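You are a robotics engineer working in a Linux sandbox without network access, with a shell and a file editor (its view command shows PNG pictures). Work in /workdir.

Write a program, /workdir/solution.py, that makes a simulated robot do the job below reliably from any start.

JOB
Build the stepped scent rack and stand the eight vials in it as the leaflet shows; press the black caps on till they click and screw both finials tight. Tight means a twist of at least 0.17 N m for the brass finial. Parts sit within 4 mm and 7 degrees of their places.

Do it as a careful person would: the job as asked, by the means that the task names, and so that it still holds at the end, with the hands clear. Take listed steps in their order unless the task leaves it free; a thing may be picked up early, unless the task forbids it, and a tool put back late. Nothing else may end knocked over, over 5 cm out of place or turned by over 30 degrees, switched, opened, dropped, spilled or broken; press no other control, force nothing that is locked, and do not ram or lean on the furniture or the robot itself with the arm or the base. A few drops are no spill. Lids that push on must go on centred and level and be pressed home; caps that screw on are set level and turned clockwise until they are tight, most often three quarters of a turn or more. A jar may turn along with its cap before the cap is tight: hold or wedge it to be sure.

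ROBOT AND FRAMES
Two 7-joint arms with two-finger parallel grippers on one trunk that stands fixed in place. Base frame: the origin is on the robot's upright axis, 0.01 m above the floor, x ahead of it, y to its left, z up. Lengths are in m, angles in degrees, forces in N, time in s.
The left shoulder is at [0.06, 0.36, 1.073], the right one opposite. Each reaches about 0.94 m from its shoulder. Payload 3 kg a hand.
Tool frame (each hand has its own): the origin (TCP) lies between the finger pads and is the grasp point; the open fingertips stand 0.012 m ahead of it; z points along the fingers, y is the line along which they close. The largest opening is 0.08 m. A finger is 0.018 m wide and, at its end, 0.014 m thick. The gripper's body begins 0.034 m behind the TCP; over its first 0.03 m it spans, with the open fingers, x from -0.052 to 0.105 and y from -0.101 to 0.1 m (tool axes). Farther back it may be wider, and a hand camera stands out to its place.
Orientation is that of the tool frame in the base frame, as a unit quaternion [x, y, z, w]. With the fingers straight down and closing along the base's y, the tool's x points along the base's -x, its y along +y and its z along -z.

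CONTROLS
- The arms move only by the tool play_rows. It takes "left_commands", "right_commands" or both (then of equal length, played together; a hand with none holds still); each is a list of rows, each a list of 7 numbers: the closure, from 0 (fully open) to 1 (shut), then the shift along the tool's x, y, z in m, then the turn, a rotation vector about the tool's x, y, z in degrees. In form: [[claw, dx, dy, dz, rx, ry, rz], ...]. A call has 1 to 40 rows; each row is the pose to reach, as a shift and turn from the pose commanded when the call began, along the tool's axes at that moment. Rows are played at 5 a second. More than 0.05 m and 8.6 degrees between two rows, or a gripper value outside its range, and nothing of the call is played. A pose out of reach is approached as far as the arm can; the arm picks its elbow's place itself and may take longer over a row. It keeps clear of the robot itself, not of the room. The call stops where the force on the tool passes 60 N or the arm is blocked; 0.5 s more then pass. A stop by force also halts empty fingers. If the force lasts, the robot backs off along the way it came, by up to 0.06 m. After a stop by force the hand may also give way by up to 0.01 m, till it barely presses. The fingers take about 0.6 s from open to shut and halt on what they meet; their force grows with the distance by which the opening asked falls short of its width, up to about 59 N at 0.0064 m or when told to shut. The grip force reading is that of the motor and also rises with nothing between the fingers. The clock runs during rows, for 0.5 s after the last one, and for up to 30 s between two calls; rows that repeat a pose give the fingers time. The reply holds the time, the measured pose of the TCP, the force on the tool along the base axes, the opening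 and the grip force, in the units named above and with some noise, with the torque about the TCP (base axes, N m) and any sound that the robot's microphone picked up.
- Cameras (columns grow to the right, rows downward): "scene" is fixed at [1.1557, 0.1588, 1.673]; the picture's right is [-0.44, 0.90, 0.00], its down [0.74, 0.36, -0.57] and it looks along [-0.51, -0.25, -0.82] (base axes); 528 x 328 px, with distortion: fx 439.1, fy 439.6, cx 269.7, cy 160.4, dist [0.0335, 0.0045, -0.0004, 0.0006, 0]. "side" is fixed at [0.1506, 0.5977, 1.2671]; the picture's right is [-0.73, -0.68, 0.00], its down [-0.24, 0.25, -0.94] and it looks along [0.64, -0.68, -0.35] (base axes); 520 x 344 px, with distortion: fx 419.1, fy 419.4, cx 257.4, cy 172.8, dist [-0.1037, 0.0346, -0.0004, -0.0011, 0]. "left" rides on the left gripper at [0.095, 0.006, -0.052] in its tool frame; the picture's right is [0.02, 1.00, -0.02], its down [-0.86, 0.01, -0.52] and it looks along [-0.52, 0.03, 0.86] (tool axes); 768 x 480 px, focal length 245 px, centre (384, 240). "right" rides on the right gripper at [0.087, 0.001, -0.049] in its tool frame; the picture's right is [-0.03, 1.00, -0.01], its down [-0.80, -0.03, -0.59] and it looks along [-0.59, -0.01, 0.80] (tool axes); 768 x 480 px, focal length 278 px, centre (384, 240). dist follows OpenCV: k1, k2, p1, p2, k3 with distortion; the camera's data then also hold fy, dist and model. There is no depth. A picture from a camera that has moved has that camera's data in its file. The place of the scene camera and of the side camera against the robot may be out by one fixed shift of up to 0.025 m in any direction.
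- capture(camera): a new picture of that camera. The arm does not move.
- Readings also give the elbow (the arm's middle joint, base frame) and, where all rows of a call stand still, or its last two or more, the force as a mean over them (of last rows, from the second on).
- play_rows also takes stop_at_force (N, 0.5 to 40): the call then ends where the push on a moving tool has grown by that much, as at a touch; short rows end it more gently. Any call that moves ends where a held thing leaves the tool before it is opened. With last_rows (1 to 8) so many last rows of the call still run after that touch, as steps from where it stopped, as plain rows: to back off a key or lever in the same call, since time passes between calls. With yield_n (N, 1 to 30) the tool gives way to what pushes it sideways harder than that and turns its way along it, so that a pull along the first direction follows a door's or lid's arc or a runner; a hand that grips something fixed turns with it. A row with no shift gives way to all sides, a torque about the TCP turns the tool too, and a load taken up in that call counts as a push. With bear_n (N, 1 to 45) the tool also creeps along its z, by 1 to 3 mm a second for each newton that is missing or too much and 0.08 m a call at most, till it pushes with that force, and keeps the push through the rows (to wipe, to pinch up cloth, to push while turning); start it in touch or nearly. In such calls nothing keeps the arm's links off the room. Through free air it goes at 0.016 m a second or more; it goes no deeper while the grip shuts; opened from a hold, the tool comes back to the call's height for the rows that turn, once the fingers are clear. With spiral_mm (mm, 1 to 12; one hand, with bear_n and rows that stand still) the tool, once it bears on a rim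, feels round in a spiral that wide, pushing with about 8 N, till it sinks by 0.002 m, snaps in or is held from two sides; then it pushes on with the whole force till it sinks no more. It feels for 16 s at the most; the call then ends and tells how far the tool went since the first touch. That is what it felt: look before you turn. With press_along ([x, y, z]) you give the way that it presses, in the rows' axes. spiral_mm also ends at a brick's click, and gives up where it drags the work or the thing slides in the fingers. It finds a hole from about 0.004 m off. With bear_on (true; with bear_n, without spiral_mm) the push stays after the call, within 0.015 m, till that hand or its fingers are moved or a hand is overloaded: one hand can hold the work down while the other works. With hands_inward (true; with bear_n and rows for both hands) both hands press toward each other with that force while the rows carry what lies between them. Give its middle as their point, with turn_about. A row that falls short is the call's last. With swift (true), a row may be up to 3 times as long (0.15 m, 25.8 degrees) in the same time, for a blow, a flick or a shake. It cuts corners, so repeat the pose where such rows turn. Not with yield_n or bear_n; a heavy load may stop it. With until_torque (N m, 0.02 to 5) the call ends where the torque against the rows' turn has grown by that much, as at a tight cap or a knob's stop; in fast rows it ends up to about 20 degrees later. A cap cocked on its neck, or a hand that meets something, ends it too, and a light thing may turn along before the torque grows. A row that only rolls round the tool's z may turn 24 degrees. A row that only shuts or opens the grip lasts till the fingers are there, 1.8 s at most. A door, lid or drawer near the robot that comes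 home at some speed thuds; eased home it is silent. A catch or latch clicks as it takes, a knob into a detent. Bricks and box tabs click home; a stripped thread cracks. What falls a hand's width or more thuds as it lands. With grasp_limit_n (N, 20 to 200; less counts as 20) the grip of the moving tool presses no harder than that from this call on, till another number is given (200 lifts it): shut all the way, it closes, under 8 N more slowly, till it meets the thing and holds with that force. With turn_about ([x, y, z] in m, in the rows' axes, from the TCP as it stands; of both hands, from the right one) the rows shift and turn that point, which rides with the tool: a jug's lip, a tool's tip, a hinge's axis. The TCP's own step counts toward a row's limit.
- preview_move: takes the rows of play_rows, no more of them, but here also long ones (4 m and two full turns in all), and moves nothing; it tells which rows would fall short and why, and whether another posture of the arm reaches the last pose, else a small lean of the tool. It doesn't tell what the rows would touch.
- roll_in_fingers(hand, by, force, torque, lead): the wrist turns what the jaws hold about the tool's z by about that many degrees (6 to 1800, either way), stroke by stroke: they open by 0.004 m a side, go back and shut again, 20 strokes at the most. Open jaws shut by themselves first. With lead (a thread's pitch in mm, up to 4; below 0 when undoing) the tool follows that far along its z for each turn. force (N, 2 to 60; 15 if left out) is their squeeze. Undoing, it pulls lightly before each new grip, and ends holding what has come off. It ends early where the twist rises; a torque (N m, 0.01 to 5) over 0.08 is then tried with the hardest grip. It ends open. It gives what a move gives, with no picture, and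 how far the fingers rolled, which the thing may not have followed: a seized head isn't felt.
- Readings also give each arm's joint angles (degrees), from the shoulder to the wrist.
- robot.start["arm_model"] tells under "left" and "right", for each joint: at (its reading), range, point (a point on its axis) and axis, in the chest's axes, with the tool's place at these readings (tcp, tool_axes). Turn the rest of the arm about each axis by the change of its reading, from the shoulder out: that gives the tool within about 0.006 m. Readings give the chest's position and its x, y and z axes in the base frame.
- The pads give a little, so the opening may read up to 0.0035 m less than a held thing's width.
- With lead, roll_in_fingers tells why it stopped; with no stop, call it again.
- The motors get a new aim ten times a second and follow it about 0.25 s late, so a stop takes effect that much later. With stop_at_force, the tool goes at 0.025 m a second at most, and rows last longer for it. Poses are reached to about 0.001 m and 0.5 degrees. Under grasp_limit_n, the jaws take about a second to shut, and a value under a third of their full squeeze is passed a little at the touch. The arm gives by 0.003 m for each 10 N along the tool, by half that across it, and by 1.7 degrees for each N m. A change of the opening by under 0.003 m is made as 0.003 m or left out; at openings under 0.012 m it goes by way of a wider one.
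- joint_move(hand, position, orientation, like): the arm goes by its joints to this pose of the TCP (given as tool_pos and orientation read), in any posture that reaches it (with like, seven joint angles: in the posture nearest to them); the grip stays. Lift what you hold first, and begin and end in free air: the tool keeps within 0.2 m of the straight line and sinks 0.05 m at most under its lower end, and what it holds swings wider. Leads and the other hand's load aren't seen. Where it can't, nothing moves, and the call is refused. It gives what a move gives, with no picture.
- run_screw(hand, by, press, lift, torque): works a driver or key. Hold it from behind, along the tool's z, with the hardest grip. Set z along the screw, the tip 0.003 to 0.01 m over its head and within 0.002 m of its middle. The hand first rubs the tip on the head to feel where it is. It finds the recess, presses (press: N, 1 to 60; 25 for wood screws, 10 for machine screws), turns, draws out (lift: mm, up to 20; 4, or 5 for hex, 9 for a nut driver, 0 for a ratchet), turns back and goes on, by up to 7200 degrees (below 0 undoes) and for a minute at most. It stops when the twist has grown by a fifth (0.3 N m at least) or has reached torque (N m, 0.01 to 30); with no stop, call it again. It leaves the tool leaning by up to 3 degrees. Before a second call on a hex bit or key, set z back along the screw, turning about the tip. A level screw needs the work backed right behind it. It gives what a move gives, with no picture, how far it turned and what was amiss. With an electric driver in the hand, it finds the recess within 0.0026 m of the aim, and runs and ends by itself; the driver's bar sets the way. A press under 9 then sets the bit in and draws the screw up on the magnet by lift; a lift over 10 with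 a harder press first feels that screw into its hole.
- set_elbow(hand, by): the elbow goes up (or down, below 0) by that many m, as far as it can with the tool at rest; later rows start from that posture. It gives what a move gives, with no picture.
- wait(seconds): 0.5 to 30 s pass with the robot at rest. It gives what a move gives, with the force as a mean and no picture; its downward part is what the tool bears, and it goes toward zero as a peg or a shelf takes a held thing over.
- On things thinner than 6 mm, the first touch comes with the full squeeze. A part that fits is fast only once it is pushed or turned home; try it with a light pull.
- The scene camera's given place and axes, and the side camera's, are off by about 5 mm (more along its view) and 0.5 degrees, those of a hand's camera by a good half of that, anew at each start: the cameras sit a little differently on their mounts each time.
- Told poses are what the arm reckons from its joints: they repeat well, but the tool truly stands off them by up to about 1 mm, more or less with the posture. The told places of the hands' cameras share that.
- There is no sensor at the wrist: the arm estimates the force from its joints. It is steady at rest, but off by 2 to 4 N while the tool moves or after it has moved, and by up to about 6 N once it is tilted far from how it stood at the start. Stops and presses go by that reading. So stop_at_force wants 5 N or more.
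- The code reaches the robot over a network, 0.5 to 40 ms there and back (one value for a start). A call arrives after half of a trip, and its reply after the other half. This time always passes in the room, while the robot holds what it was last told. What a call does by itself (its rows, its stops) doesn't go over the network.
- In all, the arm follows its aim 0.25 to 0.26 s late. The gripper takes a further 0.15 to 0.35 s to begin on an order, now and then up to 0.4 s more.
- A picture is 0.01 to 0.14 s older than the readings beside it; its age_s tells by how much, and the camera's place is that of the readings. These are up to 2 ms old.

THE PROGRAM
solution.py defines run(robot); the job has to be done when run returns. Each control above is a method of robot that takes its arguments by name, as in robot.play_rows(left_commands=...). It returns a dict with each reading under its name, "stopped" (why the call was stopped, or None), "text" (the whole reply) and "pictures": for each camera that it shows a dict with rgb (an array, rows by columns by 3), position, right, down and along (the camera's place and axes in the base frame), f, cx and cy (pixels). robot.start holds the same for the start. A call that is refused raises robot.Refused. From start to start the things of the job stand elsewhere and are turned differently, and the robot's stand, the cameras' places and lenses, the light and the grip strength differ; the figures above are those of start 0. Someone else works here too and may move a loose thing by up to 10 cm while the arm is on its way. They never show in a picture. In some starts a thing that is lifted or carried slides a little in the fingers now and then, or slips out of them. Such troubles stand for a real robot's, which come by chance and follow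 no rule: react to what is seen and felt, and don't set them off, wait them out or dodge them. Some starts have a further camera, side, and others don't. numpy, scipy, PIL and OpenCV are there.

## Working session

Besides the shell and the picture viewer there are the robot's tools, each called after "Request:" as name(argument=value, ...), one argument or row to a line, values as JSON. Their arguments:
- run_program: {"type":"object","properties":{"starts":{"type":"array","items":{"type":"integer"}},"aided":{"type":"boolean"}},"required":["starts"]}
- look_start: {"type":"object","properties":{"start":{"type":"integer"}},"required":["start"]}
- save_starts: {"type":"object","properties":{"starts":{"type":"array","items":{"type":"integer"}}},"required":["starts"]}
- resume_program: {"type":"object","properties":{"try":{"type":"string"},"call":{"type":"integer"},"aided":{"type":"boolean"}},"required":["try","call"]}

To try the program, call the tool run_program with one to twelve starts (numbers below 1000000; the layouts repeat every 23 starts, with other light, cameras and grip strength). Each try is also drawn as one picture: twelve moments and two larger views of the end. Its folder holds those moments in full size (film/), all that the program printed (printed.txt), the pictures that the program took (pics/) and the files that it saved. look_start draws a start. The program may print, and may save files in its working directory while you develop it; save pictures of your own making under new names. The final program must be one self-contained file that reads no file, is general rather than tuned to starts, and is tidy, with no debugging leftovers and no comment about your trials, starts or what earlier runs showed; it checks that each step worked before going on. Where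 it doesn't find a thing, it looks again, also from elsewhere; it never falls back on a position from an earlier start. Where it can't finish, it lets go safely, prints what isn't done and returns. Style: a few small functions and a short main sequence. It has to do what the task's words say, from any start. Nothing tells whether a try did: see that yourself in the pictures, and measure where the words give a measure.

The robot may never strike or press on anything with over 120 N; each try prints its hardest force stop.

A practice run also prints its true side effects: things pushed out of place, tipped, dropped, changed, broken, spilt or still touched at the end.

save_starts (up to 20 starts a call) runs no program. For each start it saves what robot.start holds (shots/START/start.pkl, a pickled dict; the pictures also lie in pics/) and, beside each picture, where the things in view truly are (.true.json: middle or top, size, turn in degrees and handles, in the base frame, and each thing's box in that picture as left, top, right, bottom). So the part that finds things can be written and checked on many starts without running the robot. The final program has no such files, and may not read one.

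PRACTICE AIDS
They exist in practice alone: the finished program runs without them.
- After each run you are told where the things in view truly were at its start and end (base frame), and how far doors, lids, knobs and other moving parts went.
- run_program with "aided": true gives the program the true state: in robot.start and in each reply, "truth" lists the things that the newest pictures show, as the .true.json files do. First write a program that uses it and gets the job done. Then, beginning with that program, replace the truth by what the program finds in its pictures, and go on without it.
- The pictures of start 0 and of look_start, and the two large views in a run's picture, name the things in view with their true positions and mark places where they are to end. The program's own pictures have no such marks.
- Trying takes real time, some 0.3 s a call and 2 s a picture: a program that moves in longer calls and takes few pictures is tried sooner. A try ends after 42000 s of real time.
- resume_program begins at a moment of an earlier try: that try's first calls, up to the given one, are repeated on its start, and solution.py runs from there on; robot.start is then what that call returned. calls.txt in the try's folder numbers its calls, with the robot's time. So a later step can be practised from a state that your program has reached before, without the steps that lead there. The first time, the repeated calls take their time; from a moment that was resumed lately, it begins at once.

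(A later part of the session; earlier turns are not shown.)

```bash
cd /workdir && cat dev/g_job.py
```

```text
# ---------------------------------------------------------------- looking

KIT = [*((kind, "maple") for kind in RAILS), *[("side", "oak")] * 2, *(("vial", colour) for colour in VIAL_TINTS),
       *[("cap", "black")] * 4, *[("finial", "brass")] * 2]
NOWHERE = np.eye(4)
VIEWS = {"right": [((-0.10, -0.27, 0.20), 0, -10), ((-0.05, -0.17, 0.20), -70, -15), ((0.01, -0.15, 0.15), 0, 22),
                   ((-0.12, -0.06, 0.19), 0, -15), ((-0.10, 0.02, 0.20), 75, -5)],
         "left": [((-0.11, 0.17, 0.20), 0, -12), ((-0.07, 0.19, 0.21), 70, -15), ((-0.11, 0.31, 0.19), 0, -10),
                  ((-0.05, 0.30, 0.20), -85, -10), ((-0.04, 0.20, 0.21), -160, -20)]}


def find_base(arms):
    base, pictures = Part("base", "walnut", np.eye(4), 0.96), []
    grounds = [grid(np.arange(0.4, 1.1, 0.008), np.arange(-0.7, 0.7, 0.008), [z])[:, :, 0] for z in np.arange(0.75, 0.92, 0.02)]
    for arm in arms:
        arm.move(arm.home)
    for arm in arms:
        for x, y, z, yaw, lean in ((0.62, 0.38, 1.15, -10, -5), (0.70, 0.2, 1.17, 0, -15), (0.66, 0.02, 1.15, 10, -5)):
            arm.move(tool_at((x, y * arm.sign, z), yaw * arm.sign, lean))
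            pictures.append(arm.picture())
        arm.eye.grey = np.log(12 + np.percentile([p.rgb[::8, ::8] for p in pictures[-3:]], 97, (0, 1, 2))) - 0.82
        if search(base, pictures, grounds) > 0.68:
            return base
        arm.move(arm.home)
    raise Trouble("the base is not seen")


def overview(bench, swerve):
    """Pictures of the whole mat from both hands, which also calibrate their cameras."""
    felt, pictures = apply(bench.mat.pose, grid(np.linspace(-0.13, -0.08, 8), np.linspace(-0.16, 0.32, 40), [0])[:, :, 0]), []
    for arm in bench.arms:
        own, arm.width = [], OPEN
        for place, yaw, lean in VIEWS[arm.name]:
            own.append(picture_from(bench, arm, bench.mat.pose @ tool_at(place + swerve * 2 * MM * X, yaw + swerve, lean)))
        calibrate(arm.eye, own)
        arm.eye.grey = np.log(12 + np.median(np.concatenate([p.sample(p.project(felt))[p.frames(felt)] for p in own]), 0))
        pictures += own
    return pictures


def take_stock(bench, swerve=0):
    """Finds the rack and all loose parts: where they were last seen, or else anywhere on the bench."""
    pictures, base = overview(bench, swerve), bench.base
    if len(bench.rack) > 1:
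        for _ in range(2):
            support = fit(bench.rack, pictures, play_of((12, 12, 1), (0, 0, 6)), bench.parts)
        note("rack", base, support)
    elif settle(base, pictures, ()) < 0.5:
        note("BASE", base, search(base, pictures, bench.grounds(base, 6 * MM)))
    if not swerve:
        bench.lay_out()
    lost = [part for part in bench.loose if not part.pose[2, 3] or confirm(part, pictures, bench.parts) < 0.55]
    for part in lost:
        part.pose, part.shape = NOWHERE, shape_of(part.kind, base.shape.scale)
    for part in lost:
        support = search(part, pictures, bench.grounds(part), bench.parts)
        note("found", part, support)
    vials = [part for part in bench.loose if part.kind == "vial"]
    if len(vials) > 4:
        sort_colours(vials, pictures, bench.parts)


def learn_order(bench):
    """Looks at the leaflet from near by, and from other sides if need be."""
    for yaw, lean in ((0, 22), (-20, 28), (20, 16)):
        with contextlib.suppress(Trouble):
            view = bench.mat.pose @ tool_at((0.01, -0.15, 0.15), yaw, lean)
            return read_leaflet(copy.copy(bench.leaflet), picture_from(bench, bench.arms[0], view))
    raise Trouble("the leaflet cannot be read")


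def park(bench, arm):
    if not near(arm.aim, arm.home, 0.02, 10):
        arm.move(arm.above(max(0, bench.mat.pose[2, 3] + 0.25 - arm.aim[2, 3])))
        with contextlib.suppress(Trouble):
            arm.move(arm.home)
        if max(abs(np.array(arm.joints)[[0, 2, 4]])) > 45: note("PARKED", arm.name, np.round(arm.joints))
        arm.unwind()


def travel(bench, arm, pose):
    """Takes the hand to a pose by the lowest clear way, once the other hand is out of it."""
    for other in bench.arms:
        if other is not arm:
            park(bench, other)
    room = min(0.02, *(bench.clearance(arm, end) - 2 * MM for end in (arm.aim, pose)))
    lowest = max(arm.aim[2, 3], pose[2, 3])
    for height in (None, *np.arange(lowest, lowest + 0.21, 0.03)):
        stations = [arm.within_reach(shifted(end, Z * (height - end[2, 3]))) for end in (arm.aim, pose) if height] + [pose]
        if all(bench.clearance(arm, each) > room for each in arm.way(stations, 0.02)):
            break
    arm.move(*stations)


def picture_from(bench, arm, view, room=0.01):
    while bench.clearance(arm, arm.within_reach(view)) < room:
        view = shifted(view, 0.01 * Z)
    travel(bench, arm, arm.within_reach(view))
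    return arm.picture()


def look(bench, arm, pose, height):
    """Two pictures from above a tool pose, one from each side."""
    arm.width, views = OPEN, [shifted(pose, height * Z + aside * pose[:3, 1]) for aside in (-0.035, 0.035)]
    return [picture_from(bench, arm, view) for view in sorted(views, key=lambda view: length((view - arm.aim)[:3, 3]))]


def find_again(bench, part, pictures):
    """Places a part anew from close pictures."""
    before=part.moved(part.pose)
    support, least = confirm(part, pictures, bench.parts), {"cap": 0.66, "finial": 0.58}.get(part.kind, 0.5)
    note("settled", part, support, before)
    if support < least + 0.1:
        elsewhere = copy.copy(part)
        better = search(elsewhere, pictures, bench.grounds(part), [other for other in bench.parts if other is not part])
        note("sought", elsewhere, better, before)
        support, part.pose = max((support, part.pose), (better - 0.03, elsewhere.pose), key=first_of)
    if support < least:
        part.pose = NOWHERE
        raise Trouble("it is not seen")


class Seat:
    """Where a part goes: down by a depth from one or two mouths, each a spot on a part of the rack."""

    def __init__(self, depth, *mouths):
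        self.mouths, self.depth = mouths, depth * mouths[0][0].shape.size

    def pose(self, bench, pictures=()):
        mouths, everything = [], bench.parts
        if pictures:
            support = fit(bench.rack, pictures, play_of((2, 2, 0.7), (0, 0, 1)), everything)
            note("rack", bench.base, support)
            if support < 0.35:
                raise Trouble("the rack is not where it was")
        for part, spot in self.mouths:
            local, others = part.moved(part.pose), [other for other in everything if other is not part]
            if pictures:
                support = fit([local], pictures, play_of((1, 1, 0.3)), others, part.at(*spot)[:3, 3], 0.062 if part is bench.base else 0.025)
                note("mouth", local, support, part)
            mouths.append(local.at(*spot)[:3, 3])
        x, y, _ = mouths[-1] - mouths[0]
        return pose_at(np.mean(mouths, 0) - self.depth * Z, math.degrees(math.atan2(-x, y)) if y else yaw_of(bench.base.pose))


def check_seated(bench, arm, part, seat, proud):
    """Looks whether the part sits level in its seat, or proud of it by no more than is allowed."""
    pictures = look(bench, arm, arm.aim, 0.02)
    goal = seat.pose(bench, pictures)
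    support = settle(part, pictures, bench.parts)
    note("placed", part, support, part.moved(goal))
    x, y, z = part.middle - part.moved(goal).middle
    if support < 0.45 or math.hypot(x, y) > 3 * MM or z > proud + 2 * MM or tilt_of(part.pose) > 6:
        raise Trouble("it does not sit in its place")
    part.pose = shifted(goal, (x, y, 0)) if part.kind == "finial" else goal


# ---------------------------------------------------------------- handling

HOPS = [np.zeros(3)] + [pose_at(yaw=yaw)[:3, 0] * radius * MM for radius, yaws in (
    (1.1, (0, 180, 90, 270)), (1.7, (45, 225, 135, 315)), (2.3, (0, 180))) for yaw in yaws]
PROUD = {"cap": 2 * MM, "finial": 6.4 * MM}  # how far above its seat a part rests before it is fastened
TIGHT, FIRM = 0.19, 0.3  # N m; the twist is read with noise, so a low reading has to be repeated


def lower(arm, pose, slack, hops):
    """Lowers the tool to a pose by touch; where it is caught early, it hops aside and tries again."""
    for index, hop in enumerate(hops):
        if index:
            arm.move(shifted(arm.aim, 2 * MM * Z), shifted(pose, hop + Z * (arm.aim[2, 3] - pose[2, 3] + 2 * MM)))
        reply = arm.feel(shifted(pose, hop), step=3 * MM)
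        note("lower", index, (arm.pose - pose)[:3, 3] / MM, reply)
        if arm.pose[2, 3] - pose[2, 3] < slack:
            return True
    return False


def approach(bench, part, goal):
    """Plans a carry and brings the hand over the part, till a close look bears the plan out."""
    for turn in range(6):
        plan, before = plan_carry(bench, part, goal), part.pose
        note("plan", plan, part)
        find_again(bench, part, look(bench, plan.arm, part.pose @ plan.pick @ plan.grasp.pose, 0.055))
        if plan.arm.is_wound() and turn < 2:
            note("WOUND", plan.arm.name, np.round(plan.arm.joints))
            park(bench, plan.arm)
        elif near(before, part.pose, 5 * MM, 8):
            return plan
    raise Trouble("it does not stay in one place")


def reach_round(bench, arm, grasp, tool):
    """Lowers the open fingers round a part."""
    arm.width = grasp.opening
    travel(bench, arm, shifted(tool, 0.03 * Z))
    if not lower(arm, tool, 2.5 * MM, HOPS[:5]):
        raise Trouble("the fingers do not get round it")


def check_grip(arm, grasp):
    if not -4 * MM < arm.opening - grasp.width < 1.5 * MM:
        raise Trouble("the fingers do not hold it")


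def pick(bench, part, plan):
    arm, grasp, tool = plan.arm, plan.grasp, part.pose @ plan.pick @ plan.grasp.pose
    reach_round(bench, arm, grasp, tool)
    arm.grip(0, 30 if part.kind == "vial" else 200)
    note("grip", round(arm.opening / MM, 1), round(grasp.width / MM, 1))
    check_grip(arm, grasp)
    x, _, z = (inverse(arm.pose) @ tool)[:3, 3]
    arm.load, part.held, part.taken = part, pose_at((x, 0, z)) @ inverse(grasp.pose), part.pose @ plan.pick
    arm.move(arm.above(0.03))


def feel_load(part, picture):
    """Corrects how the part lies in the fingers, in case it has slid."""
    view, kept, slid = copy.copy(picture), part.moved(part.held), part.moved(part.held)
    view.told, view.tool = view.eye.mount, np.eye(4)
    support = fit([kept], [view], play_of((0.15, 0.7, 0.5), 0.2), around=np.zeros(3))
    note("held", kept, support, part.moved(part.held))
    better = [fit([slid], [view], play_of((1.5, 1, 4), (0.5, 7, 0.5)), around=np.zeros(3)) for _ in range(2)][-1]
    before, after = (view.project(apply(pose, part.shape.skin)) for pose in (part.held, slid.pose))
    has_slid = better > support + 0.02 and length(after - before).mean() > 3
    if has_slid: note("slid", slid, better, part.moved(part.held))
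    part.held = slid.pose if has_slid else kept.pose
    picture.load = part.moved(picture.tool @ part.held)


def hover(bench, arm, place, depth=0.0):
    """Brings the load over a place; returns a picture of both."""
    picture = picture_from(bench, arm, shifted(place @ inverse(arm.load.held), (depth + 0.022) * Z), 2 * MM)
    feel_load(arm.load, picture)
    return picture


def set_down(arm, place, depth=0.0, proud=0.0):
    """Lowers the load to a place that lies a depth under its mouth; returns whether it got there."""
    tool = place @ inverse(arm.load.held)
    arm.move(shifted(tool, (depth + 0.018) * Z), shifted(tool, (depth + 4 * MM) * Z))
    return lower(arm, shifted(tool, -3 * MM * Z), 3 * MM + min(proud + 4 * MM, (proud + depth) / 2 or 1), HOPS if depth else HOPS[:1])


def release(arm, room=0.008):
    if arm.load:
        arm.load.pose, arm.load = arm.pose @ arm.load.held, None
    arm.grip(min(OPEN, arm.opening + room))
    arm.move(arm.above(0.035))


def put_back(bench, arm):
    """Sets what a hand still holds down where it was taken from."""
    for unwind in (False, True):
        with contextlib.suppress(Trouble):
            if arm.load:
                arm.move(arm.above(0.03))
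                if unwind:
                    park(bench, arm)
                hover(bench, arm, arm.load.taken)
                set_down(arm, arm.load.taken)
            return


def free_hands(bench):
    """Empties and parks the hands after a failed step."""
    for arm in bench.arms:
        put_back(bench, arm)
        with contextlib.suppress(Trouble):
            if arm.width == 0 and arm.opening > 3 * MM:
                release(arm)
            park(bench, arm)


def insert(bench, arm, seat, turn):
    """Puts the load into its seat, looking anew whenever it does not go in."""
    for leeway in (0, 0.7 * MM, 1.4 * MM):
        picture = hover(bench, arm, seat.pose(bench) @ turn, seat.depth)
        if set_down(arm, seat.pose(bench, [picture]) @ turn, seat.depth, PROUD.get(arm.load.kind, 0) + leeway):
            return
        arm.move(arm.above(0.02))
    raise Trouble("it does not go into its place")


def press_home(arm, cap):
    """Presses on a cap with the shut fingertips, straight down and harder and harder, till it clicks."""
    tip = np.clip(20 * -arm.aim[2, 0], -6, 6) * MM * X + 12 * MM * Z
    tool = rigid(arm.aim[:3, :3], cap.at(z=15)[:3, 3]) @ pose_at(-tip)
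    arm.grip(0)
    arm.move(shifted(tool, 4 * MM * Z))
    free = arm.force
    arm.feel(shifted(tool, -8 * MM * Z))
    touch = arm.aim
    note("top", (arm.pose - tool)[:3, 3] / MM)
    for force in (14, 24, 33, 41, 47, 51, 53):
        if not arm.clicked:
            step = np.clip((arm.force - free - force * Z) * (0.12, 0.12, 0.35), -5, 5) * MM
            arm.play([shifted(arm.aim, share * step) for share in (0.5, 1, 1, 1)], grasp_limit_n=200)
            note("press", force, arm.force - free, (arm.pose - tool)[:3, 3] / MM, (arm.aim - tool)[:3, 3] / MM, "snap" * arm.clicked)
    arm.move(touch, shifted(touch, 0.02 * Z))


def carry(bench, part, seat):
    """Takes the part to its seat, by way of free spots where one grasp will not do; returns the hand."""
    for _ in range(4):
        goal = seat.pose(bench)
        plan = approach(bench, part, goal)
        pick(bench, part, plan)
        if plan.relay:
            hover(bench, plan.arm, plan.place)
            set_down(plan.arm, plan.place)
        else:
            insert(bench, plan.arm, seat, inverse(goal) @ plan.place)
        release(plan.arm, plan.grasp.opening - plan.arm.opening)
        if not plan.relay:
            return plan.arm
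    raise Trouble("no hand gets it to its place")


def turn_once(arm, grasp, stroke, wanted):
    """One stroke of screwing; returns how many steps it turned and the twist that the finial held at its end."""
    free, done = arm.twist, len(stroke) - 1
    arm.grip(0)
    check_grip(arm, grasp)
    if arm.play(stroke[1:], until_torque=wanted + 0.03)["stopped"]:
        done = int(np.argmin([length(turn_of(inverse(pose) @ arm.pose)) for pose in stroke]))
        for done in range(done + 1, min(done + 6, len(stroke))):
            arm.play(stroke[done - 1:done + 1])
            if arm.twist - free > wanted + 0.06:
                break
    held = arm.twist
    arm.grip(grasp.opening)
    return done, held - arm.twist


def screw_tight(bench, part):
    """Turns a finial that sits on its pin, stroke by stroke, till it holds against the twist asked for."""
    arm, grasp, stroke = plan_stroke(bench, part)
    note("stroke", arm.name, len(stroke), round(yaw_of(stroke[0])), round(180 - tilt_of(stroke[0])))
    reach_round(bench, arm, grasp, stroke[0])
    turned, proofs = 0, 0
    while turned < 9 * 360:
        steps, held = turn_once(arm, grasp, stroke, FIRM if proofs > 1 else TIGHT)
        turned += max(steps, 4) * STROKE_STEP
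        if steps < len(stroke) - 1 or held > 0.1: note("twist", turned, steps, round(held, 2), "torque")
        if held > FIRM + 0.05 or proofs > 1:
            arm.move(arm.above(0.035))
            return arm
        arm.play(stroke[steps::-1])
        proofs = proofs + 1 if held > TIGHT else 0
    raise Trouble("it does not get tight")


# ---------------------------------------------------------------- the job

def put_in(bench, part, seat):
    check_seated(bench, carry(bench, part, seat), part, seat, PROUD.get(part.kind, 0))


def press_on(bench, part, seat):
    """Puts on a cap; one that has clicked is never taken up again, as the rack would come with it."""
    if not any(arm.clicked for arm in bench.arms):
        arm = carry(bench, part, seat)
        press_home(arm, part)
        if not arm.clicked:
            raise Trouble("it does not click")


def tighten(bench, part, seat):
    check_seated(bench, screw_tight(bench, part), part, seat, -0.5 * MM)


def persist(step, bench, part, seat):
    """Does a step; where it fails, frees the hands, looks over the whole bench and tries another way."""
    for swerve in (0, 12, -12, 20, -6):
        try:
            if swerve:
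                take_stock(bench, swerve)
            return step(bench, part, seat)
        except Trouble as trouble:
            why = f"{part.name}: {trouble}"
            note("TROUBLE", why)
            bench.failed += bench.planned
            free_hands(bench)
    raise Trouble(why)


def mount(bench, kind, seat, colour=None):
    """Fits the handiest loose part of that kind into the seat."""
    choice = [part for part in bench.loose if part.kind == kind and colour in (None, part.colour)]
    part = min(choice, key=lambda part: carries(bench, part, part.pose, [seat.pose(bench)], 2)[0].cost)
    note("==", part.name)
    for arm in bench.arms:
        arm.clicked = False
    persist(press_on if kind == "cap" else put_in, bench, part, seat)
    bench.loose.remove(part)
    bench.rack.append(part)
    if kind == "finial":
        persist(tighten, bench, part, seat)
    part.pose = seat.pose(bench)
    return part


def build(bench, colours):
    sides = [mount(bench, "side", Seat(BASE_TOP - SLOT_FLOOR, (bench.base, (0, y, BASE_TOP)))) for y in (-SPAN, SPAN)]
    pins = [[(side, (x, 0, top + PIN)) for side in sides] for x, top in STEPS]
    rails = [mount(bench, RAILS[step], Seat(PIN, *pins[step])) for step in (0, 1)]
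    for pin in pins[0] + pins[1]:
        mount(bench, "cap", Seat(PIN - RAIL_TOP, pin))
    rails.append(mount(bench, RAILS[2], Seat(PIN, *pins[2])))
    for pin in pins[2]:
        mount(bench, "finial", Seat(PIN - RAIL_TOP, pin))
    wells = [(rail, (0, y, RAIL_TOP)) for rail in rails for y in WELLS[rail.kind]]
    for well, colour in sorted(zip(wells, colours), key=lambda each: -rails.index(each[0][0])):
        mount(bench, "vial", Seat(RAIL_TOP - WELL_FLOOR, well), colour)


def run(robot):
    try:
        arms = [Arm(robot, "right"), Arm(robot, "left")]
        base = find_base(arms)
        bench = Bench(arms, base, [Part(kind, colour, NOWHERE, base.shape.scale) for kind, colour in KIT])
        watch(bench)
        take_stock(bench)
        build(bench, learn_order(bench))
        for arm in arms:
            park(bench, arm)
        note("DONE")
    except Trouble as trouble:
        print(f"Not done: {trouble}. That step and those after it are left undone.")
```

```bash
cd /workdir && cat dev/e_arm.py dev/f_plan.py
```

```text
# ---------------------------------------------------------------- arms

OPEN = 0.08
TOUCH = 6.0  # N


class Arm:
    def __init__(self, robot, name):
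        self.robot, self.name, self.sign = robot, name, 1 if name == "left" else -1
        self.shoulder = np.add(robot.start["chest position"], (0.06, 0.36 * self.sign, 0))
        self.home = tool_at(self.shoulder + (0.39, 0.12 * self.sign, 0.07))
        self.read(robot.start)
        self.aim, self.width, self.load, self.clicked = self.pose, min(self.opening, OPEN), None, False
        self.easy_joints, self.eye = self.joints, Eye(inverse(self.pose) @ told_pose(self.shot()))

    def read(self, reply):
        keys = "tool_pos", "orientation", "opening", "wrist_force", "moment", "joint angles"
        place, turn, self.opening, force, moment, self.joints = (reply[f"{self.name}_{key}"] for key in keys)
        self.pose, self.force, self.twist = rigid(Rotation.from_quat(turn).as_matrix(), place), np.array(force), moment[2]
        for sound in re.findall("snap|click|pop", str(reply.get("heard"))):
            self.clicked = sound != "pop"
        if re.search("heard: (?!snap)", reply["text"]): note("HEARD", reply)
        return reply

    def shot(self):
        return self.robot.capture(camera=self.name)["pictures"][self.name]

    def picture(self):
        return Picture(self.shot(), self.eye, round(self.opening, 4))

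    def posture(self, pose):
        """At a tool pose: the reach left, the last joint's angle from the middle of its range, and the wrist's bend."""
        x, y, z = apply(inverse(pose), self.shoulder) + 0.207 * Z
        aside = math.hypot(x, y) - 0.088
        span = math.hypot(z, aside)
        bend = math.degrees(math.atan2(aside, -z) - math.acos(min(1, (span + 0.0475 / span) / 0.786))) - 12
        return 0.713 - span, wrapped(math.degrees(math.atan2(y, x)) + 45 * self.sign), bend

    def within_reach(self, pose):
        while self.posture(pose)[0] < 0:
            pose = shifted(pose, 2 * MM * unit((self.shoulder - pose[:3, 3]) * (1, 1, 0)))
        return pose

    def above(self, height):
        return self.within_reach(shifted(self.aim, height * Z))

    def way(self, stations, step=0.04):
        """Tool poses along straight lines through the stations, rolling the way round that the wrist allows."""
        for start, end in zip((self.aim, *stations), stations):
            roll = self.posture(start)[1] - self.posture(end)[1]
            *_, z, w = Rotation.from_matrix((inverse(start) @ end)[:3, :3]).as_quat()
            roll += wrapped(2 * math.degrees(math.atan2(z, w)) - roll)
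            rest = inverse(start) @ end @ pose_at(yaw=-roll)
            count = 1 + int(max(length(rest[:3, 3]) / step, length(turn_of(rest) + roll * Z) / 8))
            for share in np.arange(1, count + 1) / count:
                yield start @ twist(share * np.r_[rest[:3, 3], np.radians(turn_of(rest))]) @ pose_at(yaw=share * roll)

    def play(self, poses, **how):
        """Plays tool poses as rows, keeping track of the pose that the arm is told to hold."""
        steps = [inverse(self.aim) @ pose for pose in poses]
        rows = [np.r_[1 - self.width / OPEN, step[:3, 3], turn_of(step)].tolist() for step in steps]
        try:
            reply = self.read(self.robot.play_rows(**{f"{self.name}_commands": rows}, **how))
        except self.robot.Refused as refusal:
            raise Trouble(str(refusal)) from None
        self.aim, along = poses[-1], unit(poses[-1][:3, 3] - self.aim[:3, 3])
        if reply["stopped"]:
            self.aim = shifted(self.aim, along * (along @ (self.pose - self.aim)[:3, 3]))
        error = inverse(self.aim) @ self.pose
        if "now the measured" in reply["text"]:
            trust = 1.0
        else:
            trust = 0.0 if how or "out of reach" in reply["text"] else 0.2 if near(self.aim, self.pose, 3 * MM, 2) else 0.8
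        if not near(self.aim, self.pose, 3 * MM, 2) and not how: note("OFF", error[:3, 3] / MM, turn_of(error), reply)
        self.aim = self.aim @ twist(trust * np.r_[error[:3, 3], np.radians(turn_of(error))])
        if self.load and (self.opening < 3 * MM or "left the tool" in reply["text"]):
            self.load = None
            note("LOST", self.opening, (self.pose - poses[0])[:3, 3] / MM, reply)
            raise Trouble("it slipped out of the fingers")
        return reply

    def move(self, *stations):
        poses = [*self.way(stations), stations[-1], stations[-1]]
        for first in range(0, len(poses), 21):
            stopped = self.play([*self.way([poses[first]], 0.048), *poses[first + 1:first + 21]])["stopped"]
            if not stopped and not near(self.pose, self.aim, 8 * MM, 4):
                note("JOINTS", self.joints)
                stopped = self.play([*self.way([self.pose]), self.pose])["stopped"] or "the arm falls short"
            if stopped:
                raise Trouble(stopped)

    def feel(self, pose, force=TOUCH, step=2 * MM):
        """Goes slowly toward the pose, till the tool pushes with that force."""
        return self.play([*self.way([pose], max(step, length((pose - self.aim)[:3, 3]) / 39))], stop_at_force=force)

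    def grip(self, width, force=200):
        self.width = width
        self.play([self.aim], grasp_limit_n=force)

    def is_wound(self):
        """Whether the shoulder or the forearm has wound itself toward the end of its range."""
        return max(abs(self.joints[0]), abs(self.joints[2]), abs(self.joints[4]) - 20) > 110

    def unwind(self):
        """Brings the parked arm into the posture that it had at first."""
        place, turn = self.home[:3, 3].tolist(), Rotation.from_matrix(self.home[:3, :3]).as_quat().tolist()
        with contextlib.suppress(self.robot.Refused):
            self.read(self.robot.joint_move(hand=self.name, position=place, orientation=turn, like=list(self.easy_joints)))
            self.aim = self.pose


# ---------------------------------------------------------------- planning

STROKE_STEP = 7.5  # degrees
Grasp = collections.namedtuple("Grasp", "pose width opening cost")
Plan = collections.namedtuple("Plan", "cost arm grasp pick place relay", defaults=[None] * 5)


class Bench:
    """The hands, the parts as last seen, the fixed things round them, and the tool poses that did not work."""

    def __init__(self, arms, base, loose):
        self.arms, self.base, self.rack, self.loose = arms, base, [base], loose
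        self.planned, self.failed = [], []
        self.lay_out()

    def lay_out(self):
        self.mat = Part("mat", "grey", self.base.pose, self.base.shape.scale)
        self.leaflet = Part("leaflet", "white", self.base.pose @ pose_at((0.104, -0.166, 0.036), 0, -60), 0.475)

    @property
    def parts(self):
        return self.rack + self.loose

    def grounds(self, part, cell=3 * MM):
        """A grid of points at which the part may rest: on the table, the mat or the rack."""
        points = apply(self.mat.pose, grid(np.arange(-0.21, 0.17, cell), np.arange(-0.47, 0.47, cell), [0])[:, :, 0])
        points[..., 2] += 7 * MM * (part.kind in WELLS) - np.clip(self.mat.gaps(points), 0, 1)
        for under in self.rack:
            top = points * (1, 1, 0) + Z * (under.pose[2, 3] + under.shape.bounds[1, 2] - MM)
            if under is not part and under.kind in ("base", *RAILS):
                points = np.where(under.gaps(top)[..., None] < 0, top, points)
        return [points]

    def gaps(self, points, but=None, most=0.03):
        """The least distance from the points to each thing, the mat first."""
        points = np.ascontiguousarray(points.T)
        box = points.min(1) - most, points.max(1) + most
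        return np.array([thing.gap(points, box, most) for thing in (self.mat, self.leaflet, *self.parts) if thing is not but])

    def clearance(self, arm, pose):
        """The least distance from the hand and its load at a tool pose to anything else."""
        points = [hand_shape(round(max(arm.opening, arm.width), 3)).skin[::2]]
        points += [apply(arm.load.held, arm.load.shape.skin)] if arm.load else []
        return self.gaps(apply(pose, np.concatenate(points)), arm.load).min()

    def crowding(self, part, pose, grasp):
        """The cost of how near the hand comes to other things when it holds the part at that pose."""
        hand = hand_shape(grasp.opening).skin
        points = apply(pose @ grasp.pose, hand)
        fingers, body = self.gaps(points[hand[:, 2] > -0.03], part, 4 * MM), self.gaps(points[hand[:, 2] <= -0.03], part, 9 * MM)
        fingers[0] = self.mat.gaps(points[hand[:, 2] > -0.01] + 2 * MM * Z).min()
        repeats = sum(abs(tool - pose @ grasp.pose).sum(0) @ (1, 1, 1, 100) < 1 for tool in self.failed)
        return (np.maximum(1 - fingers / (4 * MM), 0) ** 4 * 12 + np.maximum(1 - body / (9 * MM), 0) ** 4 * 40).sum() + 4 * repeats


def holds_of(part):
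    """Where the fingertips may go on a part (mm): spot, heading, width held, room to spare, most lean and cost."""
    if part.kind in WELLS:
        wells = WELLS[part.kind]
        return [((0, (a + b) / 2, 6), yaw, b - a - 25.2, 25.2 - 14 / part.shape.scale, 40, 0)
                for a, b in zip(wells, wells[1:]) for yaw in (0,)]
    if part.kind == "side":
        faces = [((x, 0, 67), yaw, 10, room, 40, abs(x - 30) / 15 + 5 / room)
                 for x in (30, 54) for yaw in (0, 180) for room in (10, 3.5)]
        return faces + [((28.7, 0, 66), yaw, 62.6, 10, 48, 5) for yaw in (90, 270)]
    levels = {"cap": [(2.5, 16, 0), (6, 16, 4)], "finial": [(3.5, 24.8, 0), (7, 24.8, 4)],
              "vial": [(21, 23.8, 0), (41, 12, 1.5)]}[part.kind]
    return [((x, 0, z), 0, width, room, 135, cost + 5 / room + abs(x))
            for z, width, cost in levels for x, room in ((0, 10), (0, 5), (-4, 6), (4, 6))]


def grasps_of(part, holds):
    for spot, yaw, width, room, most, cost in holds:
        for lean in [0] + [sign * angle for angle in (6, 12, 18, 25, 32, 40, 48, 60, 90, 110, 135) for sign in (-1, 1) if angle <= most]:
            tips = 5 * math.cos(math.radians(lean)) + 9 * abs(math.sin(math.radians(lean)))
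            pose = tool_at(np.multiply(spot, part.shape.size) + tips * MM * Z, yaw, lean) @ pose_at(-7 * MM * Z)
            grasp = Grasp(pose, width * part.shape.size, round((width + room) * part.shape.size, 4), cost)
            hand = hand_shape(grasp.opening).skin
            if part.gaps(apply(part.pose @ pose, hand[hand[:, 2] < -0.0335]))[abs(hand[hand[:, 2] < -0.0335, 0]) > 0.011].min() > MM:
                yield grasp


def turns_of(part, pose):
    """The turns that leave a part as it is."""
    if part.kind in ROUND:
        return [pose_at(yaw=yaw + math.degrees(math.atan2(pose[2, 1], pose[2, 0]))) for yaw in range(0, 360, 15)]
    return [pose_at(yaw=yaw) for yaw in range(0, 360, 180 if part.kind in WELLS else 360)]


def strain(arm, tool):
    """The cost of a tool pose for an arm."""
    lean, yaw, (x, y, _) = 180 - tilt_of(tool), yaw_of(tool), tool[:3, 3] - arm.shoulder
    if lean > 52:
        return math.inf
    spare, wrist, bend = arm.posture(tool)
    spare = min(spare, arm.posture(shifted(tool, 0.03 * Z))[0])
    if spare < 0 or abs(wrist) > 156 or bend < -27:
        return math.inf
    backwards = abs(wrapped(yaw - math.degrees(math.atan2(y, x)) + 168 * arm.sign)) < 35
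    return (lean / 18) ** 2 + backwards * lean / 5 + (wrist / 130) ** 4 + (yaw / 180) ** 2 + math.exp(-spare / 0.01)


def best_turn(bench, arm, part, pose, grasp, bound):
    """The cheapest of the equal ways to hold the part at a pose: its cost and the turn."""
    best, options = (math.inf, None), [(strain(arm, pose @ turn @ grasp.pose), turn) for turn in turns_of(part, pose)]
    for cost, turn in sorted(options, key=first_of):
        if cost < min(bound, best[0]):
            best = min(best, (cost + bench.crowding(part, pose @ turn, grasp), turn), key=first_of)
    return best


def carries(bench, part, start, goals, weight):
    """For each goal, the cheapest way to take the part there in one grasp."""
    plans = [Plan(math.inf)] * len(goals)
    for grasp in sorted(grasps_of(part, holds_of(part)), key=lambda grasp: grasp.cost - tilt_of(grasp.pose) / 18):
        for arm in bench.arms:
            first, pick = best_turn(bench, arm, part, start, grasp, min(40, max(plan.cost for plan in plans)))
            for index, goal in enumerate(goals):
                bound = (min(60, plans[index].cost) - first - grasp.cost) / weight
                second, place = best_turn(bench, arm, part, goal, grasp, bound) if bound > 0 else (math.inf, None)
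                if second < bound:
                    plans[index] = Plan(first + grasp.cost + weight * second, arm, grasp, pick, goal @ place)
    return plans


def free_spots(bench, part, resting):
    """Some poses on the mat at which the part could rest in that way, apart from everything else."""
    for y in (-300, -200, -100, 0, 100, 200, 300):
        poses = [bench.mat.at(x, y + dy, 3) @ resting for x in range(-125, 60, 25) for dy in (-33, 0, 33)]
        rooms = [bench.gaps(apply(pose, part.shape.skin[::3]), part) for pose in poses]
        rooms = [min(gaps[1:]) * (gaps[0] > 2 * MM) - 0.01 * pose[0, 3] for gaps, pose in zip(rooms, poses)]
        if max(rooms) > 4 * MM:
            yield shifted(poses[np.argmax(rooms)], -3 * MM * Z)


def plan_carry(bench, part, goal):
    """The best way to the goal, or to a spot where the part stands upright or lies with its top toward the robot."""
    direct = part.kind not in ROUND or tilt_of(part.pose) < 5
    best = carries(bench, part, part.pose, [goal], 2)[0] if direct else Plan(math.inf)
    lying = [pose for poses in rest_poses(part) for pose in poses if pose[0, 2] < -0.999 and tilt_of(part.pose) > 45]
    across = [pose_at(yaw=yaw) for yaw in (-90, 90) if part.kind not in ROUND]
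    for resting, detour in [(np.eye(4), 7), *((pose, 20) for pose in across), *((pose, 33) for pose in lying)]:
        spots = list(free_spots(bench, part, resting)) if best.cost > detour + 3 else []
        plans = carries(bench, part, part.pose, spots, 1) if spots else []
        for plan in sorted(plans, key=first_of):
            if plan.cost + detour < best.cost:
                rest = carries(bench, part, plan.place, [goal], 2)[0].cost if tilt_of(resting) < 5 else 0
                best = min(best, plan._replace(cost=plan.cost + detour + rest, relay=True), key=first_of)
    if best.arm is None:
        raise Trouble("no hand can get at it")
    bench.planned = [pose @ best.grasp.pose for pose in (part.pose @ best.pick, best.place)]
    return best


def plan_stroke(bench, part):
    """The hand, the grasp and the tool poses of the longest clockwise stroke round a seated finial."""
    options = []
    for grasp, arm in itertools.product(grasps_of(part, holds_of(part)[:1]), bench.arms):
        poses = [part.pose @ pose_at(yaw=-STROKE_STEP * step) for step in range(48)]
        clear = [strain(arm, pose @ grasp.pose) < 9 and arm.posture(pose @ grasp.pose)[0] > 0.012 for pose in poses]
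        handicap = (180 - tilt_of(grasp.pose)) / 8
        if min(sum(clear), 26) - handicap > max((option[0] for option in options), default=0):
            clear = [good and bench.crowding(part, pose, grasp) < 2 for good, pose in zip(clear, poses)]
            for good, steps in itertools.groupby(range(96), lambda step: clear[step % 48]):
                steps = list(steps)
                steps = steps[max(0, len(steps) // 2 - 13):][:26]
                stroke = [shifted(poses[step % 48] @ grasp.pose, Z * (steps[0] - step) * MM / 48) for step in steps]
                if good and len(steps) > 5:
                    options.append((len(steps) - handicap, arm, grasp, stroke))
    if not options:
        raise Trouble("no hand can turn it")
    _, arm, grasp, stroke = max(options, key=first_of)
    bench.planned = stroke[:1]
    return arm, grasp, stroke
```

```bash
cd /workdir && cat dev/log.py dev/dbg.py dev/mk.sh dev/ed.py
```

```text
"compact log of runs: python dev/log.py 017 [start]"
import sys,glob,re
for d in sorted(glob.glob(f'/workdir/runs/{sys.argv[1]}_start'+(sys.argv[2] if len(sys.argv)>2 else '*'))):
    out='\n### '+d.split('/')[-1]; hop=0
    for l in open(d+'/printed.txt'):
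        l=l.rstrip(); w=l.split()
        if not w or w==['end']: continue
        if not re.match(r'\d+/\d+$',w[0]): out+='\n'+l[:200]; continue
        t=w[1]; rest=re.sub(r'\s+',' ',' '.join(w[2:])).replace('[ ','[').replace(' ]',']')
        m=re.search(r' (\d\.\d\d) ',l); sup=float(m.group(1)) if m else 1
        m=re.search(r'd\[(.*?)\] r\[(.*?)\]',l); dd=[abs(float(x)) for x in m.group(1).split()] if m else [0]; rr=[abs(float(x)) for x in m.group(2).split()][:2] if m else [0]
        short=rest[rest.find('0.'):] if m else rest
        if t=='==': out+='|'+w[-1][0].upper()+(w[0] if w[-1]!='vial' else '')
        elif t=='found':
            if sup<.62 or int(w[-1])>4: out+=' found(%s)'%rest
        elif t=='plan':
            if 'RELAY' in l or int(re.search(r'(\d+)\[w',l).group(1))>6: out+=' '+rest
        elif t=='settled':
            if sup<.68 or max(dd)>3: out+=' set(%s)'%short
        elif t in('held','rack','mouth'):
            if 0<sup<.5 or max(dd)>1.6: out+=' %s(%s)'%(t,short if t!='rack' else sup)
        elif t=='placed':
            if sup<.58 or max(dd[:2])>1.5 or (dd[2]>1.5 and not('finial' in l and 4<dd[2]<7)) or max(rr)>3: out+=' placed(%s)'%short
        elif t=='lower':
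            if w[2]!='0': out+=' h%s:%s'%(w[2],rest.split(']')[0].split()[-1])
            if 'heard' in l: out+=' '+re.search(r'heard: \w+',l).group(0)
        elif t=='grip':
            if abs(float(w[2])-float(w[3])+1)>1.3: out+=' grip(%s)'%rest
        elif t=='press':
            out+=' p'+w[2] if 'snap' in l else ''
        elif t=='twist' and float(w[4])<.13: out+='.'
        elif t=='calibrated': out+=' cal%.2f'%max(map(float,w[2:])) if max(map(float,w[2:]))<.62 else ''
        elif t=='leaflet': out+=' lf'+w[2]
        elif t=='twist': out+=' tw(%s)'%' '.join(w[2:5])+('' if 'torque' in l else rest)
        else: out+=' %s@%s(%s)'%(t,w[0],short[:130])
    print(out)


# ======== development hooks
import pickle, time
np.set_printoptions(precision=1,suppress=True,linewidth=170)
_S={'n':0,'calls':0}
def watch(b): _S['bench']=b
def extra(rep):
    known=('time:','left_','right_','chest','left j','right j')
    t=' | '.join(l for l in rep['text'].split('\n') if not l.startswith(known))
    import re
    return re.sub(r'stopped in row (\d+) \(\w+ hand\): the force on the tool changed by as much as was asked.*?got','touch',t)[:300]
def note(tag,*a):
    if tag=='fits': return
    if a and isinstance(a[0],Part):
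        p=a[0]; s='%s %.2f'%(p.name,a[1])
        if len(a)>2: s+=' d%s r%s'%((p.middle-a[2].middle)/MM,turn_of(inverse(a[2].pose)@p.pose))
        else: s+=' %s yaw %.1f tilt %.0f'%(p.middle/MM,yaw_of(p.pose),tilt_of(p.pose))
    elif a and isinstance(a[0],Plan):
        pl,part=a; u=part.pose@pl.pick@pl.grasp.pose; v=pl.place@pl.grasp.pose
        s='%s%s %.0f[w%.0f/%.0f %.0f/%.0f>%.0f/%.0f]'%(pl.arm.name,' RELAY' if pl.relay else '',pl.cost,pl.grasp.width*1000,pl.grasp.opening*1000,yaw_of(u),180-tilt_of(u),yaw_of(v),180-tilt_of(v))
    else: s=' '.join(extra(x) if isinstance(x,dict) else str(x) for x in a)
    print('%d/%d'%(_S['calls'],_S['n']),tag,s,flush=True)
_picture=Arm.picture
def _pic(self):
    p=_picture(self); _S['n']+=1; b=_S.get('bench')
    d=dict(png=cv2.imencode('.png',p.rgb)[1],f=p.focal,centre=p.centre,told=p.told,open=self.opening,arm=self.name,eye=(self.eye.mount,self.eye.error,self.eye.grey),call=_S['calls'])
    if b: d.update(parts=[(q.kind,q.colour,q.pose,q.shape.scale) for q in b.parts],rack=len(b.rack),held=[getattr(q,'held',None) for q in b.parts],mat=b.mat.pose)
    pickle.dump(d,open('p%03d.pkl'%_S['n'],'wb'))
    return p
Arm.picture=_pic
class Done(Exception): pass
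def stop_here(arm,part,grasp,tool):
    b=_S['bench']
    pickle.dump(dict(aim=arm.aim,held=part.held,grasp=tuple(grasp),tool=tool,parts=[(q.kind,q.colour,q.pose,q.shape.scale) for q in b.parts]),open('stop.pkl','wb')); raise Done
class Count:
    def __init__(s,r): s.r=r; s.start=r.start; s.Refused=r.Refused
    def __getattr__(s,n):
        def f(**k):
            _S['calls']+=1
            return getattr(s.r,n)(**k)
        return f
_run=run
def run(robot):
    try: _run(Count(robot))
    except Done: pass
    except Exception:
        import traceback; print(traceback.format_exc()[-900:])
    print(' '*3000+'end')
cd /workdir; cat dev/[a-z]_*.py dev/dbg.py > solution.py; python -m pyflakes solution.py 2>/dev/null | head; python -c "import ast;ast.parse(open('/workdir/solution.py').read())"
def sub(f,a,b):
    f='/workdir/dev/'+[x for x in __import__('os').listdir('/workdir/dev') if x.startswith(f)][0]
    s=open(f).read(); assert s.count(a)==1,(f,a,s.count(a)); open(f,'w').write(s.replace(a,b))
def between(f,a,b,new):
    f='/workdir/dev/'+[x for x in __import__('os').listdir('/workdir/dev') if x.startswith(f)][0]
    s=open(f).read(); i=s.index(a); j=s.index(b,i) if b else len(s); open(f,'w').write(s[:i]+new+s[j:])
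```

Request:
run_program(
  starts=[0,9,16,4],
)

```text
start 0: the program ran to its end; ended at 1192 s after 653 calls; force stops 0; side effects: none; picture: runs/025_start0/film.png
truly, at the start (base frame, m): stepped side middle [0.776, 0.078, 0.871], turned 96.0 degrees; stepped side middle [0.77, 0.129, 0.871], turned 96.0 degrees; three well rail middle [0.84, -0.324, 0.832], turned 94.0 degrees; red essence vial middle [0.627, 0.212, 0.844], turned -22.0 degrees; teal essence vial middle [0.82, 0.229, 0.844], turned 35.0 degrees; pink essence vial middle [0.726, 0.234, 0.844], turned 70.0 degrees; three well rail middle [0.665, -0.41, 0.822], turned -83.0 degrees; green essence vial middle [0.834, 0.166, 0.844], turned -101.0 degrees; purple essence vial middle [0.679, 0.225, 0.844], turned -112.0 degrees; yellow essence vial middle [0.771, 0.177, 0.844], turned 162.0 degrees; two well rail middle [0.765, -0.379, 0.831], turned 101.0 degrees; orange essence vial middle [0.633, 0.104, 0.844], turned 163.0 degrees; blue essence vial middle [0.628, 0.166, 0.844], turned -63.0 degrees; black pin cap middle [0.681, 0.034, 0.826], turned -66.0 degrees; black pin cap middle [0.669, 0.103, 0.826], turned 158.0 degrees; black pin cap middle [0.71, -0.249, 0.826], turned 172.0 degrees
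truly, at the end (base frame, m): stepped side middle [0.787, 0.01, 0.877], turned -84.0 degrees; stepped side middle [0.808, -0.167, 0.877], turned -84.0 degrees; three well rail middle [0.758, -0.082, 0.859], turned 96.0 degrees; red essence vial middle [0.753, -0.036, 0.882], turned -16.0 degrees; teal essence vial middle [0.759, -0.083, 0.882], turned 41.0 degrees; pink essence vial middle [0.765, -0.13, 0.882], turned 61.0 degrees; three well rail middle [0.798, -0.079, 0.886], turned -83.0 degrees; green essence vial middle [0.793, -0.031, 0.909], turned -94.0 degrees; purple essence vial middle [0.798, -0.078, 0.909], turned -166.0 degrees; yellow essence vial middle [0.804, -0.125, 0.909], turned 137.0 degrees; two well rail middle [0.837, -0.074, 0.914], turned 96.0 degrees; orange essence vial middle [0.834, -0.047, 0.937], turned 155.0 degrees; blue essence vial middle [0.84, -0.101, 0.937], turned -72.0 degrees; black pin cap middle [0.768, -0.171, 0.873], turned -46.0 degrees; black pin cap middle [0.808, -0.167, 0.901], turned 180.0 degrees; black pin cap middle [0.787, 0.01, 0.901], turned 103.0 degrees
                                                                                                                                                                                                                                                                                                                                                                                                                                                                                                                                                                                                                                                                                                                                                                                                                                                                                                                                                                                                                                                                                                                                                                                                                                                                                                               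                                                                                                                                                                                                                                                                                                                                                                                                                                                                                                                                                                                                                                                                                                                                                                                                                                                                                                                                                                                                                                                                                                                                                                                                                                                                                 end

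start 9: the program ran to its end; ended at 1185 s after 641 calls; force stops 0; side effects: none; picture: runs/025_start9/film.png
truly, at the start (base frame, m): stepped side middle [0.72, -0.127, 0.886], turned 90.0 degrees; stepped side middle [0.711, -0.101, 0.886], turned 95.0 degrees; three well rail middle [0.702, -0.502, 0.848], turned -85.0 degrees; red essence vial middle [0.823, -0.044, 0.838], turned 90.0 degrees; green essence vial middle [0.596, 0.033, 0.859], turned 153.0 degrees; blue essence vial middle [0.755, -0.035, 0.859], turned 60.0 degrees; three well rail middle [0.587, -0.539, 0.845], turned -79.0 degrees; yellow essence vial middle [0.6, -0.05, 0.859], turned 10.0 degrees; pink essence vial middle [0.606, -0.01, 0.859], turned -12.0 degrees; teal essence vial middle [0.696, 0.0, 0.859], turned -85.0 degrees; two well rail middle [0.768, -0.525, 0.848], turned 91.0 degrees; purple essence vial middle [0.658, -0.054, 0.859], turned -95.0 degrees; orange essence vial middle [0.762, 0.05, 0.859], turned 97.0 degrees; black pin cap middle [0.584, -0.145, 0.842], turned 180.0 degrees; black pin cap middle [0.603, -0.319, 0.842], turned -90.0 degrees; black pin cap middle [0.626, -0.161, 0.842], turned -81.0 degrees
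truly, at the end (base frame, m): stepped side middle [0.725, -0.194, 0.891], turned -90.0 degrees; stepped side middle [0.725, -0.366, 0.891], turned -90.0 degrees; three well rail middle [0.687, -0.281, 0.874], turned -90.0 degrees; red essence vial middle [0.687, -0.235, 0.896], turned 43.0 degrees; green essence vial middle [0.687, -0.281, 0.896], turned 137.0 degrees; blue essence vial middle [0.688, -0.327, 0.896], turned 31.0 degrees; three well rail middle [0.725, -0.281, 0.901], turned -89.0 degrees; yellow essence vial middle [0.724, -0.235, 0.923], turned -5.0 degrees; pink essence vial middle [0.725, -0.281, 0.923], turned -26.0 degrees; teal essence vial middle [0.726, -0.327, 0.923], turned -115.0 degrees; two well rail middle [0.764, -0.28, 0.927], turned 90.0 degrees; purple essence vial middle [0.763, -0.253, 0.949], turned -111.0 degrees; orange essence vial middle [0.764, -0.307, 0.949], turned 82.0 degrees; black pin cap middle [0.725, -0.366, 0.915], turned 180.0 degrees; black pin cap middle [0.687, -0.194, 0.888], turned -106.0 degrees; black pin cap middle [0.725, -0.194, 0.915], turned -172.0 degrees
                                                                                                                                                                                                                                                                                                                                                                                                                                                                                                                                                                                                                                                                                                                                                                                                                                                                                                                                                                                                                                                                                                                                                                                                                                                                                                        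                                                                                                                                                                                                                                                                                                                                                                                                                                                                                                                                                                                                                                                                                                                                                                                                                                                                                                                                                                                                                                                                                                                                                                                                                                                                                        end

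start 16: the program ran to its end; ended at 2129 s after 1298 calls; force stops 0; side effects: none; picture: runs/025_start16/film.png
truly, at the start (base frame, m): stepped side middle [0.823, 0.097, 0.877], turned 90.0 degrees; stepped side middle [0.815, 0.175, 0.877], turned 95.0 degrees; three well rail middle [0.819, -0.298, 0.838], turned 82.0 degrees; red essence vial middle [0.688, 0.24, 0.85], turned 92.0 degrees; green essence vial middle [0.677, 0.273, 0.85], turned 1.0 degrees; orange essence vial middle [0.86, 0.217, 0.85], turned 47.0 degrees; three well rail middle [0.713, -0.351, 0.833], turned 105.0 degrees; pink essence vial middle [0.811, 0.229, 0.85], turned 67.0 degrees; yellow essence vial middle [0.806, 0.265, 0.85], turned 53.0 degrees; teal essence vial middle [0.75, 0.212, 0.85], turned 54.0 degrees; two well rail middle [0.886, -0.29, 0.838], turned 90.0 degrees; purple essence vial middle [0.844, 0.273, 0.85], turned -63.0 degrees; blue essence vial middle [0.697, 0.188, 0.85], turned -47.0 degrees; black pin cap middle [0.675, 0.144, 0.832], turned -114.0 degrees; black pin cap middle [0.657, 0.082, 0.824], turned 76.0 degrees; black pin cap middle [0.667, 0.001, 0.824], turned 8.0 degrees
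truly, at the end (base frame, m): stepped side middle [0.846, -0.12, 0.883], turned -86.0 degrees; stepped side middle [0.834, 0.056, 0.883], turned -86.0 degrees; three well rail middle [0.801, -0.034, 0.865], turned 94.0 degrees; red essence vial middle [0.798, 0.013, 0.887], turned -179.0 degrees; green essence vial middle [0.801, -0.034, 0.887], turned 20.0 degrees; orange essence vial middle [0.805, -0.081, 0.887], turned 77.0 degrees; three well rail middle [0.84, -0.033, 0.892], turned 94.0 degrees; pink essence vial middle [0.838, 0.014, 0.915], turned 100.0 degrees; yellow essence vial middle [0.841, -0.033, 0.915], turned 86.0 degrees; teal essence vial middle [0.844, -0.079, 0.915], turned 9.0 degrees; two well rail middle [0.879, -0.029, 0.919], turned 94.0 degrees; purple essence vial middle [0.877, 0.0, 0.942], turned -75.0 degrees; blue essence vial middle [0.881, -0.056, 0.942], turned -58.0 degrees; black pin cap middle [0.795, 0.053, 0.879], turned -143.0 degrees; black pin cap middle [0.807, -0.123, 0.879], turned 80.0 degrees; black pin cap middle [0.834, 0.056, 0.907], turned -18.0 degrees
                                                                                                                                                                                                                                                                                                                                                                                                                                                                                                                                                                                                                                                                                                                                                                                                                                                                                                                                                                                                                                                                                                                                                                                                                                                                                                                       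                                                                                                                                                                                                                                                                                                                                                                                                                                                                                                                                                                                                                                                                                                                                                                                                                                                                                                                                                                                                                                                                                                                                                                                                                                                                         end

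start 4: the program ran to its end; ended at 1125 s after 610 calls; force stops 0; side effects: none; picture: runs/025_start4/film.png
truly, at the start (base frame, m): stepped side middle [0.778, -0.038, 0.885], turned 94.0 degrees; stepped side middle [0.766, 0.031, 0.885], turned 96.0 degrees; three well rail middle [0.773, -0.41, 0.848], turned 103.0 degrees; red essence vial middle [0.705, 0.069, 0.859], turned 44.0 degrees; purple essence vial middle [0.691, 0.152, 0.859], turned -67.0 degrees; teal essence vial middle [0.647, 0.152, 0.859], turned 3.0 degrees; three well rail middle [0.71, -0.401, 0.848], turned 107.0 degrees; yellow essence vial middle [0.733, 0.147, 0.859], turned 165.0 degrees; pink essence vial middle [0.816, 0.086, 0.859], turned -20.0 degrees; blue essence vial middle [0.659, 0.09, 0.859], turned -94.0 degrees; two well rail middle [0.864, -0.387, 0.848], turned 103.0 degrees; orange essence vial middle [0.754, 0.11, 0.859], turned 177.0 degrees; green essence vial middle [0.808, 0.145, 0.859], turned -124.0 degrees; black pin cap middle [0.636, -0.224, 0.834], turned 0.0 degrees; black pin cap middle [0.71, -0.272, 0.841], turned -158.0 degrees; black pin cap middle [0.641, -0.07, 0.841], turned -52.0 degrees
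truly, at the end (base frame, m): stepped side middle [0.8, -0.256, 0.891], turned -84.0 degrees; stepped side middle [0.782, -0.085, 0.891], turned -84.0 degrees; three well rail middle [0.754, -0.175, 0.873], turned 96.0 degrees; red essence vial middle [0.749, -0.13, 0.895], turned 34.0 degrees; purple essence vial middle [0.755, -0.174, 0.895], turned -77.0 degrees; teal essence vial middle [0.759, -0.22, 0.895], turned -20.0 degrees; three well rail middle [0.792, -0.171, 0.9], turned 96.0 degrees; yellow essence vial middle [0.788, -0.125, 0.922], turned 126.0 degrees; pink essence vial middle [0.793, -0.172, 0.922], turned -58.0 degrees; blue essence vial middle [0.798, -0.216, 0.922], turned -118.0 degrees; two well rail middle [0.828, -0.166, 0.927], turned 96.0 degrees; orange essence vial middle [0.825, -0.141, 0.949], turned 138.0 degrees; green essence vial middle [0.832, -0.193, 0.949], turned -144.0 degrees; black pin cap middle [0.782, -0.085, 0.914], turned 21.0 degrees; black pin cap middle [0.762, -0.26, 0.888], turned -156.0 degrees; black pin cap middle [0.8, -0.256, 0.914], turned -59.0 degrees
                                                                                                                                                                                                                                                                                                                                                                                                                                                                                                                                                                                                                                                                                                                                                                                                                                                                                                                                                                                                                                                                                                                                                                                                                                                                                                                 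                                                                                                                                                                                                                                                                                                                                                                                                                                                                                                                                                                                                                                                                                                                                                                                                                                                                                                                                                                                                                                                                                                                                                                                                                                                                               end
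```

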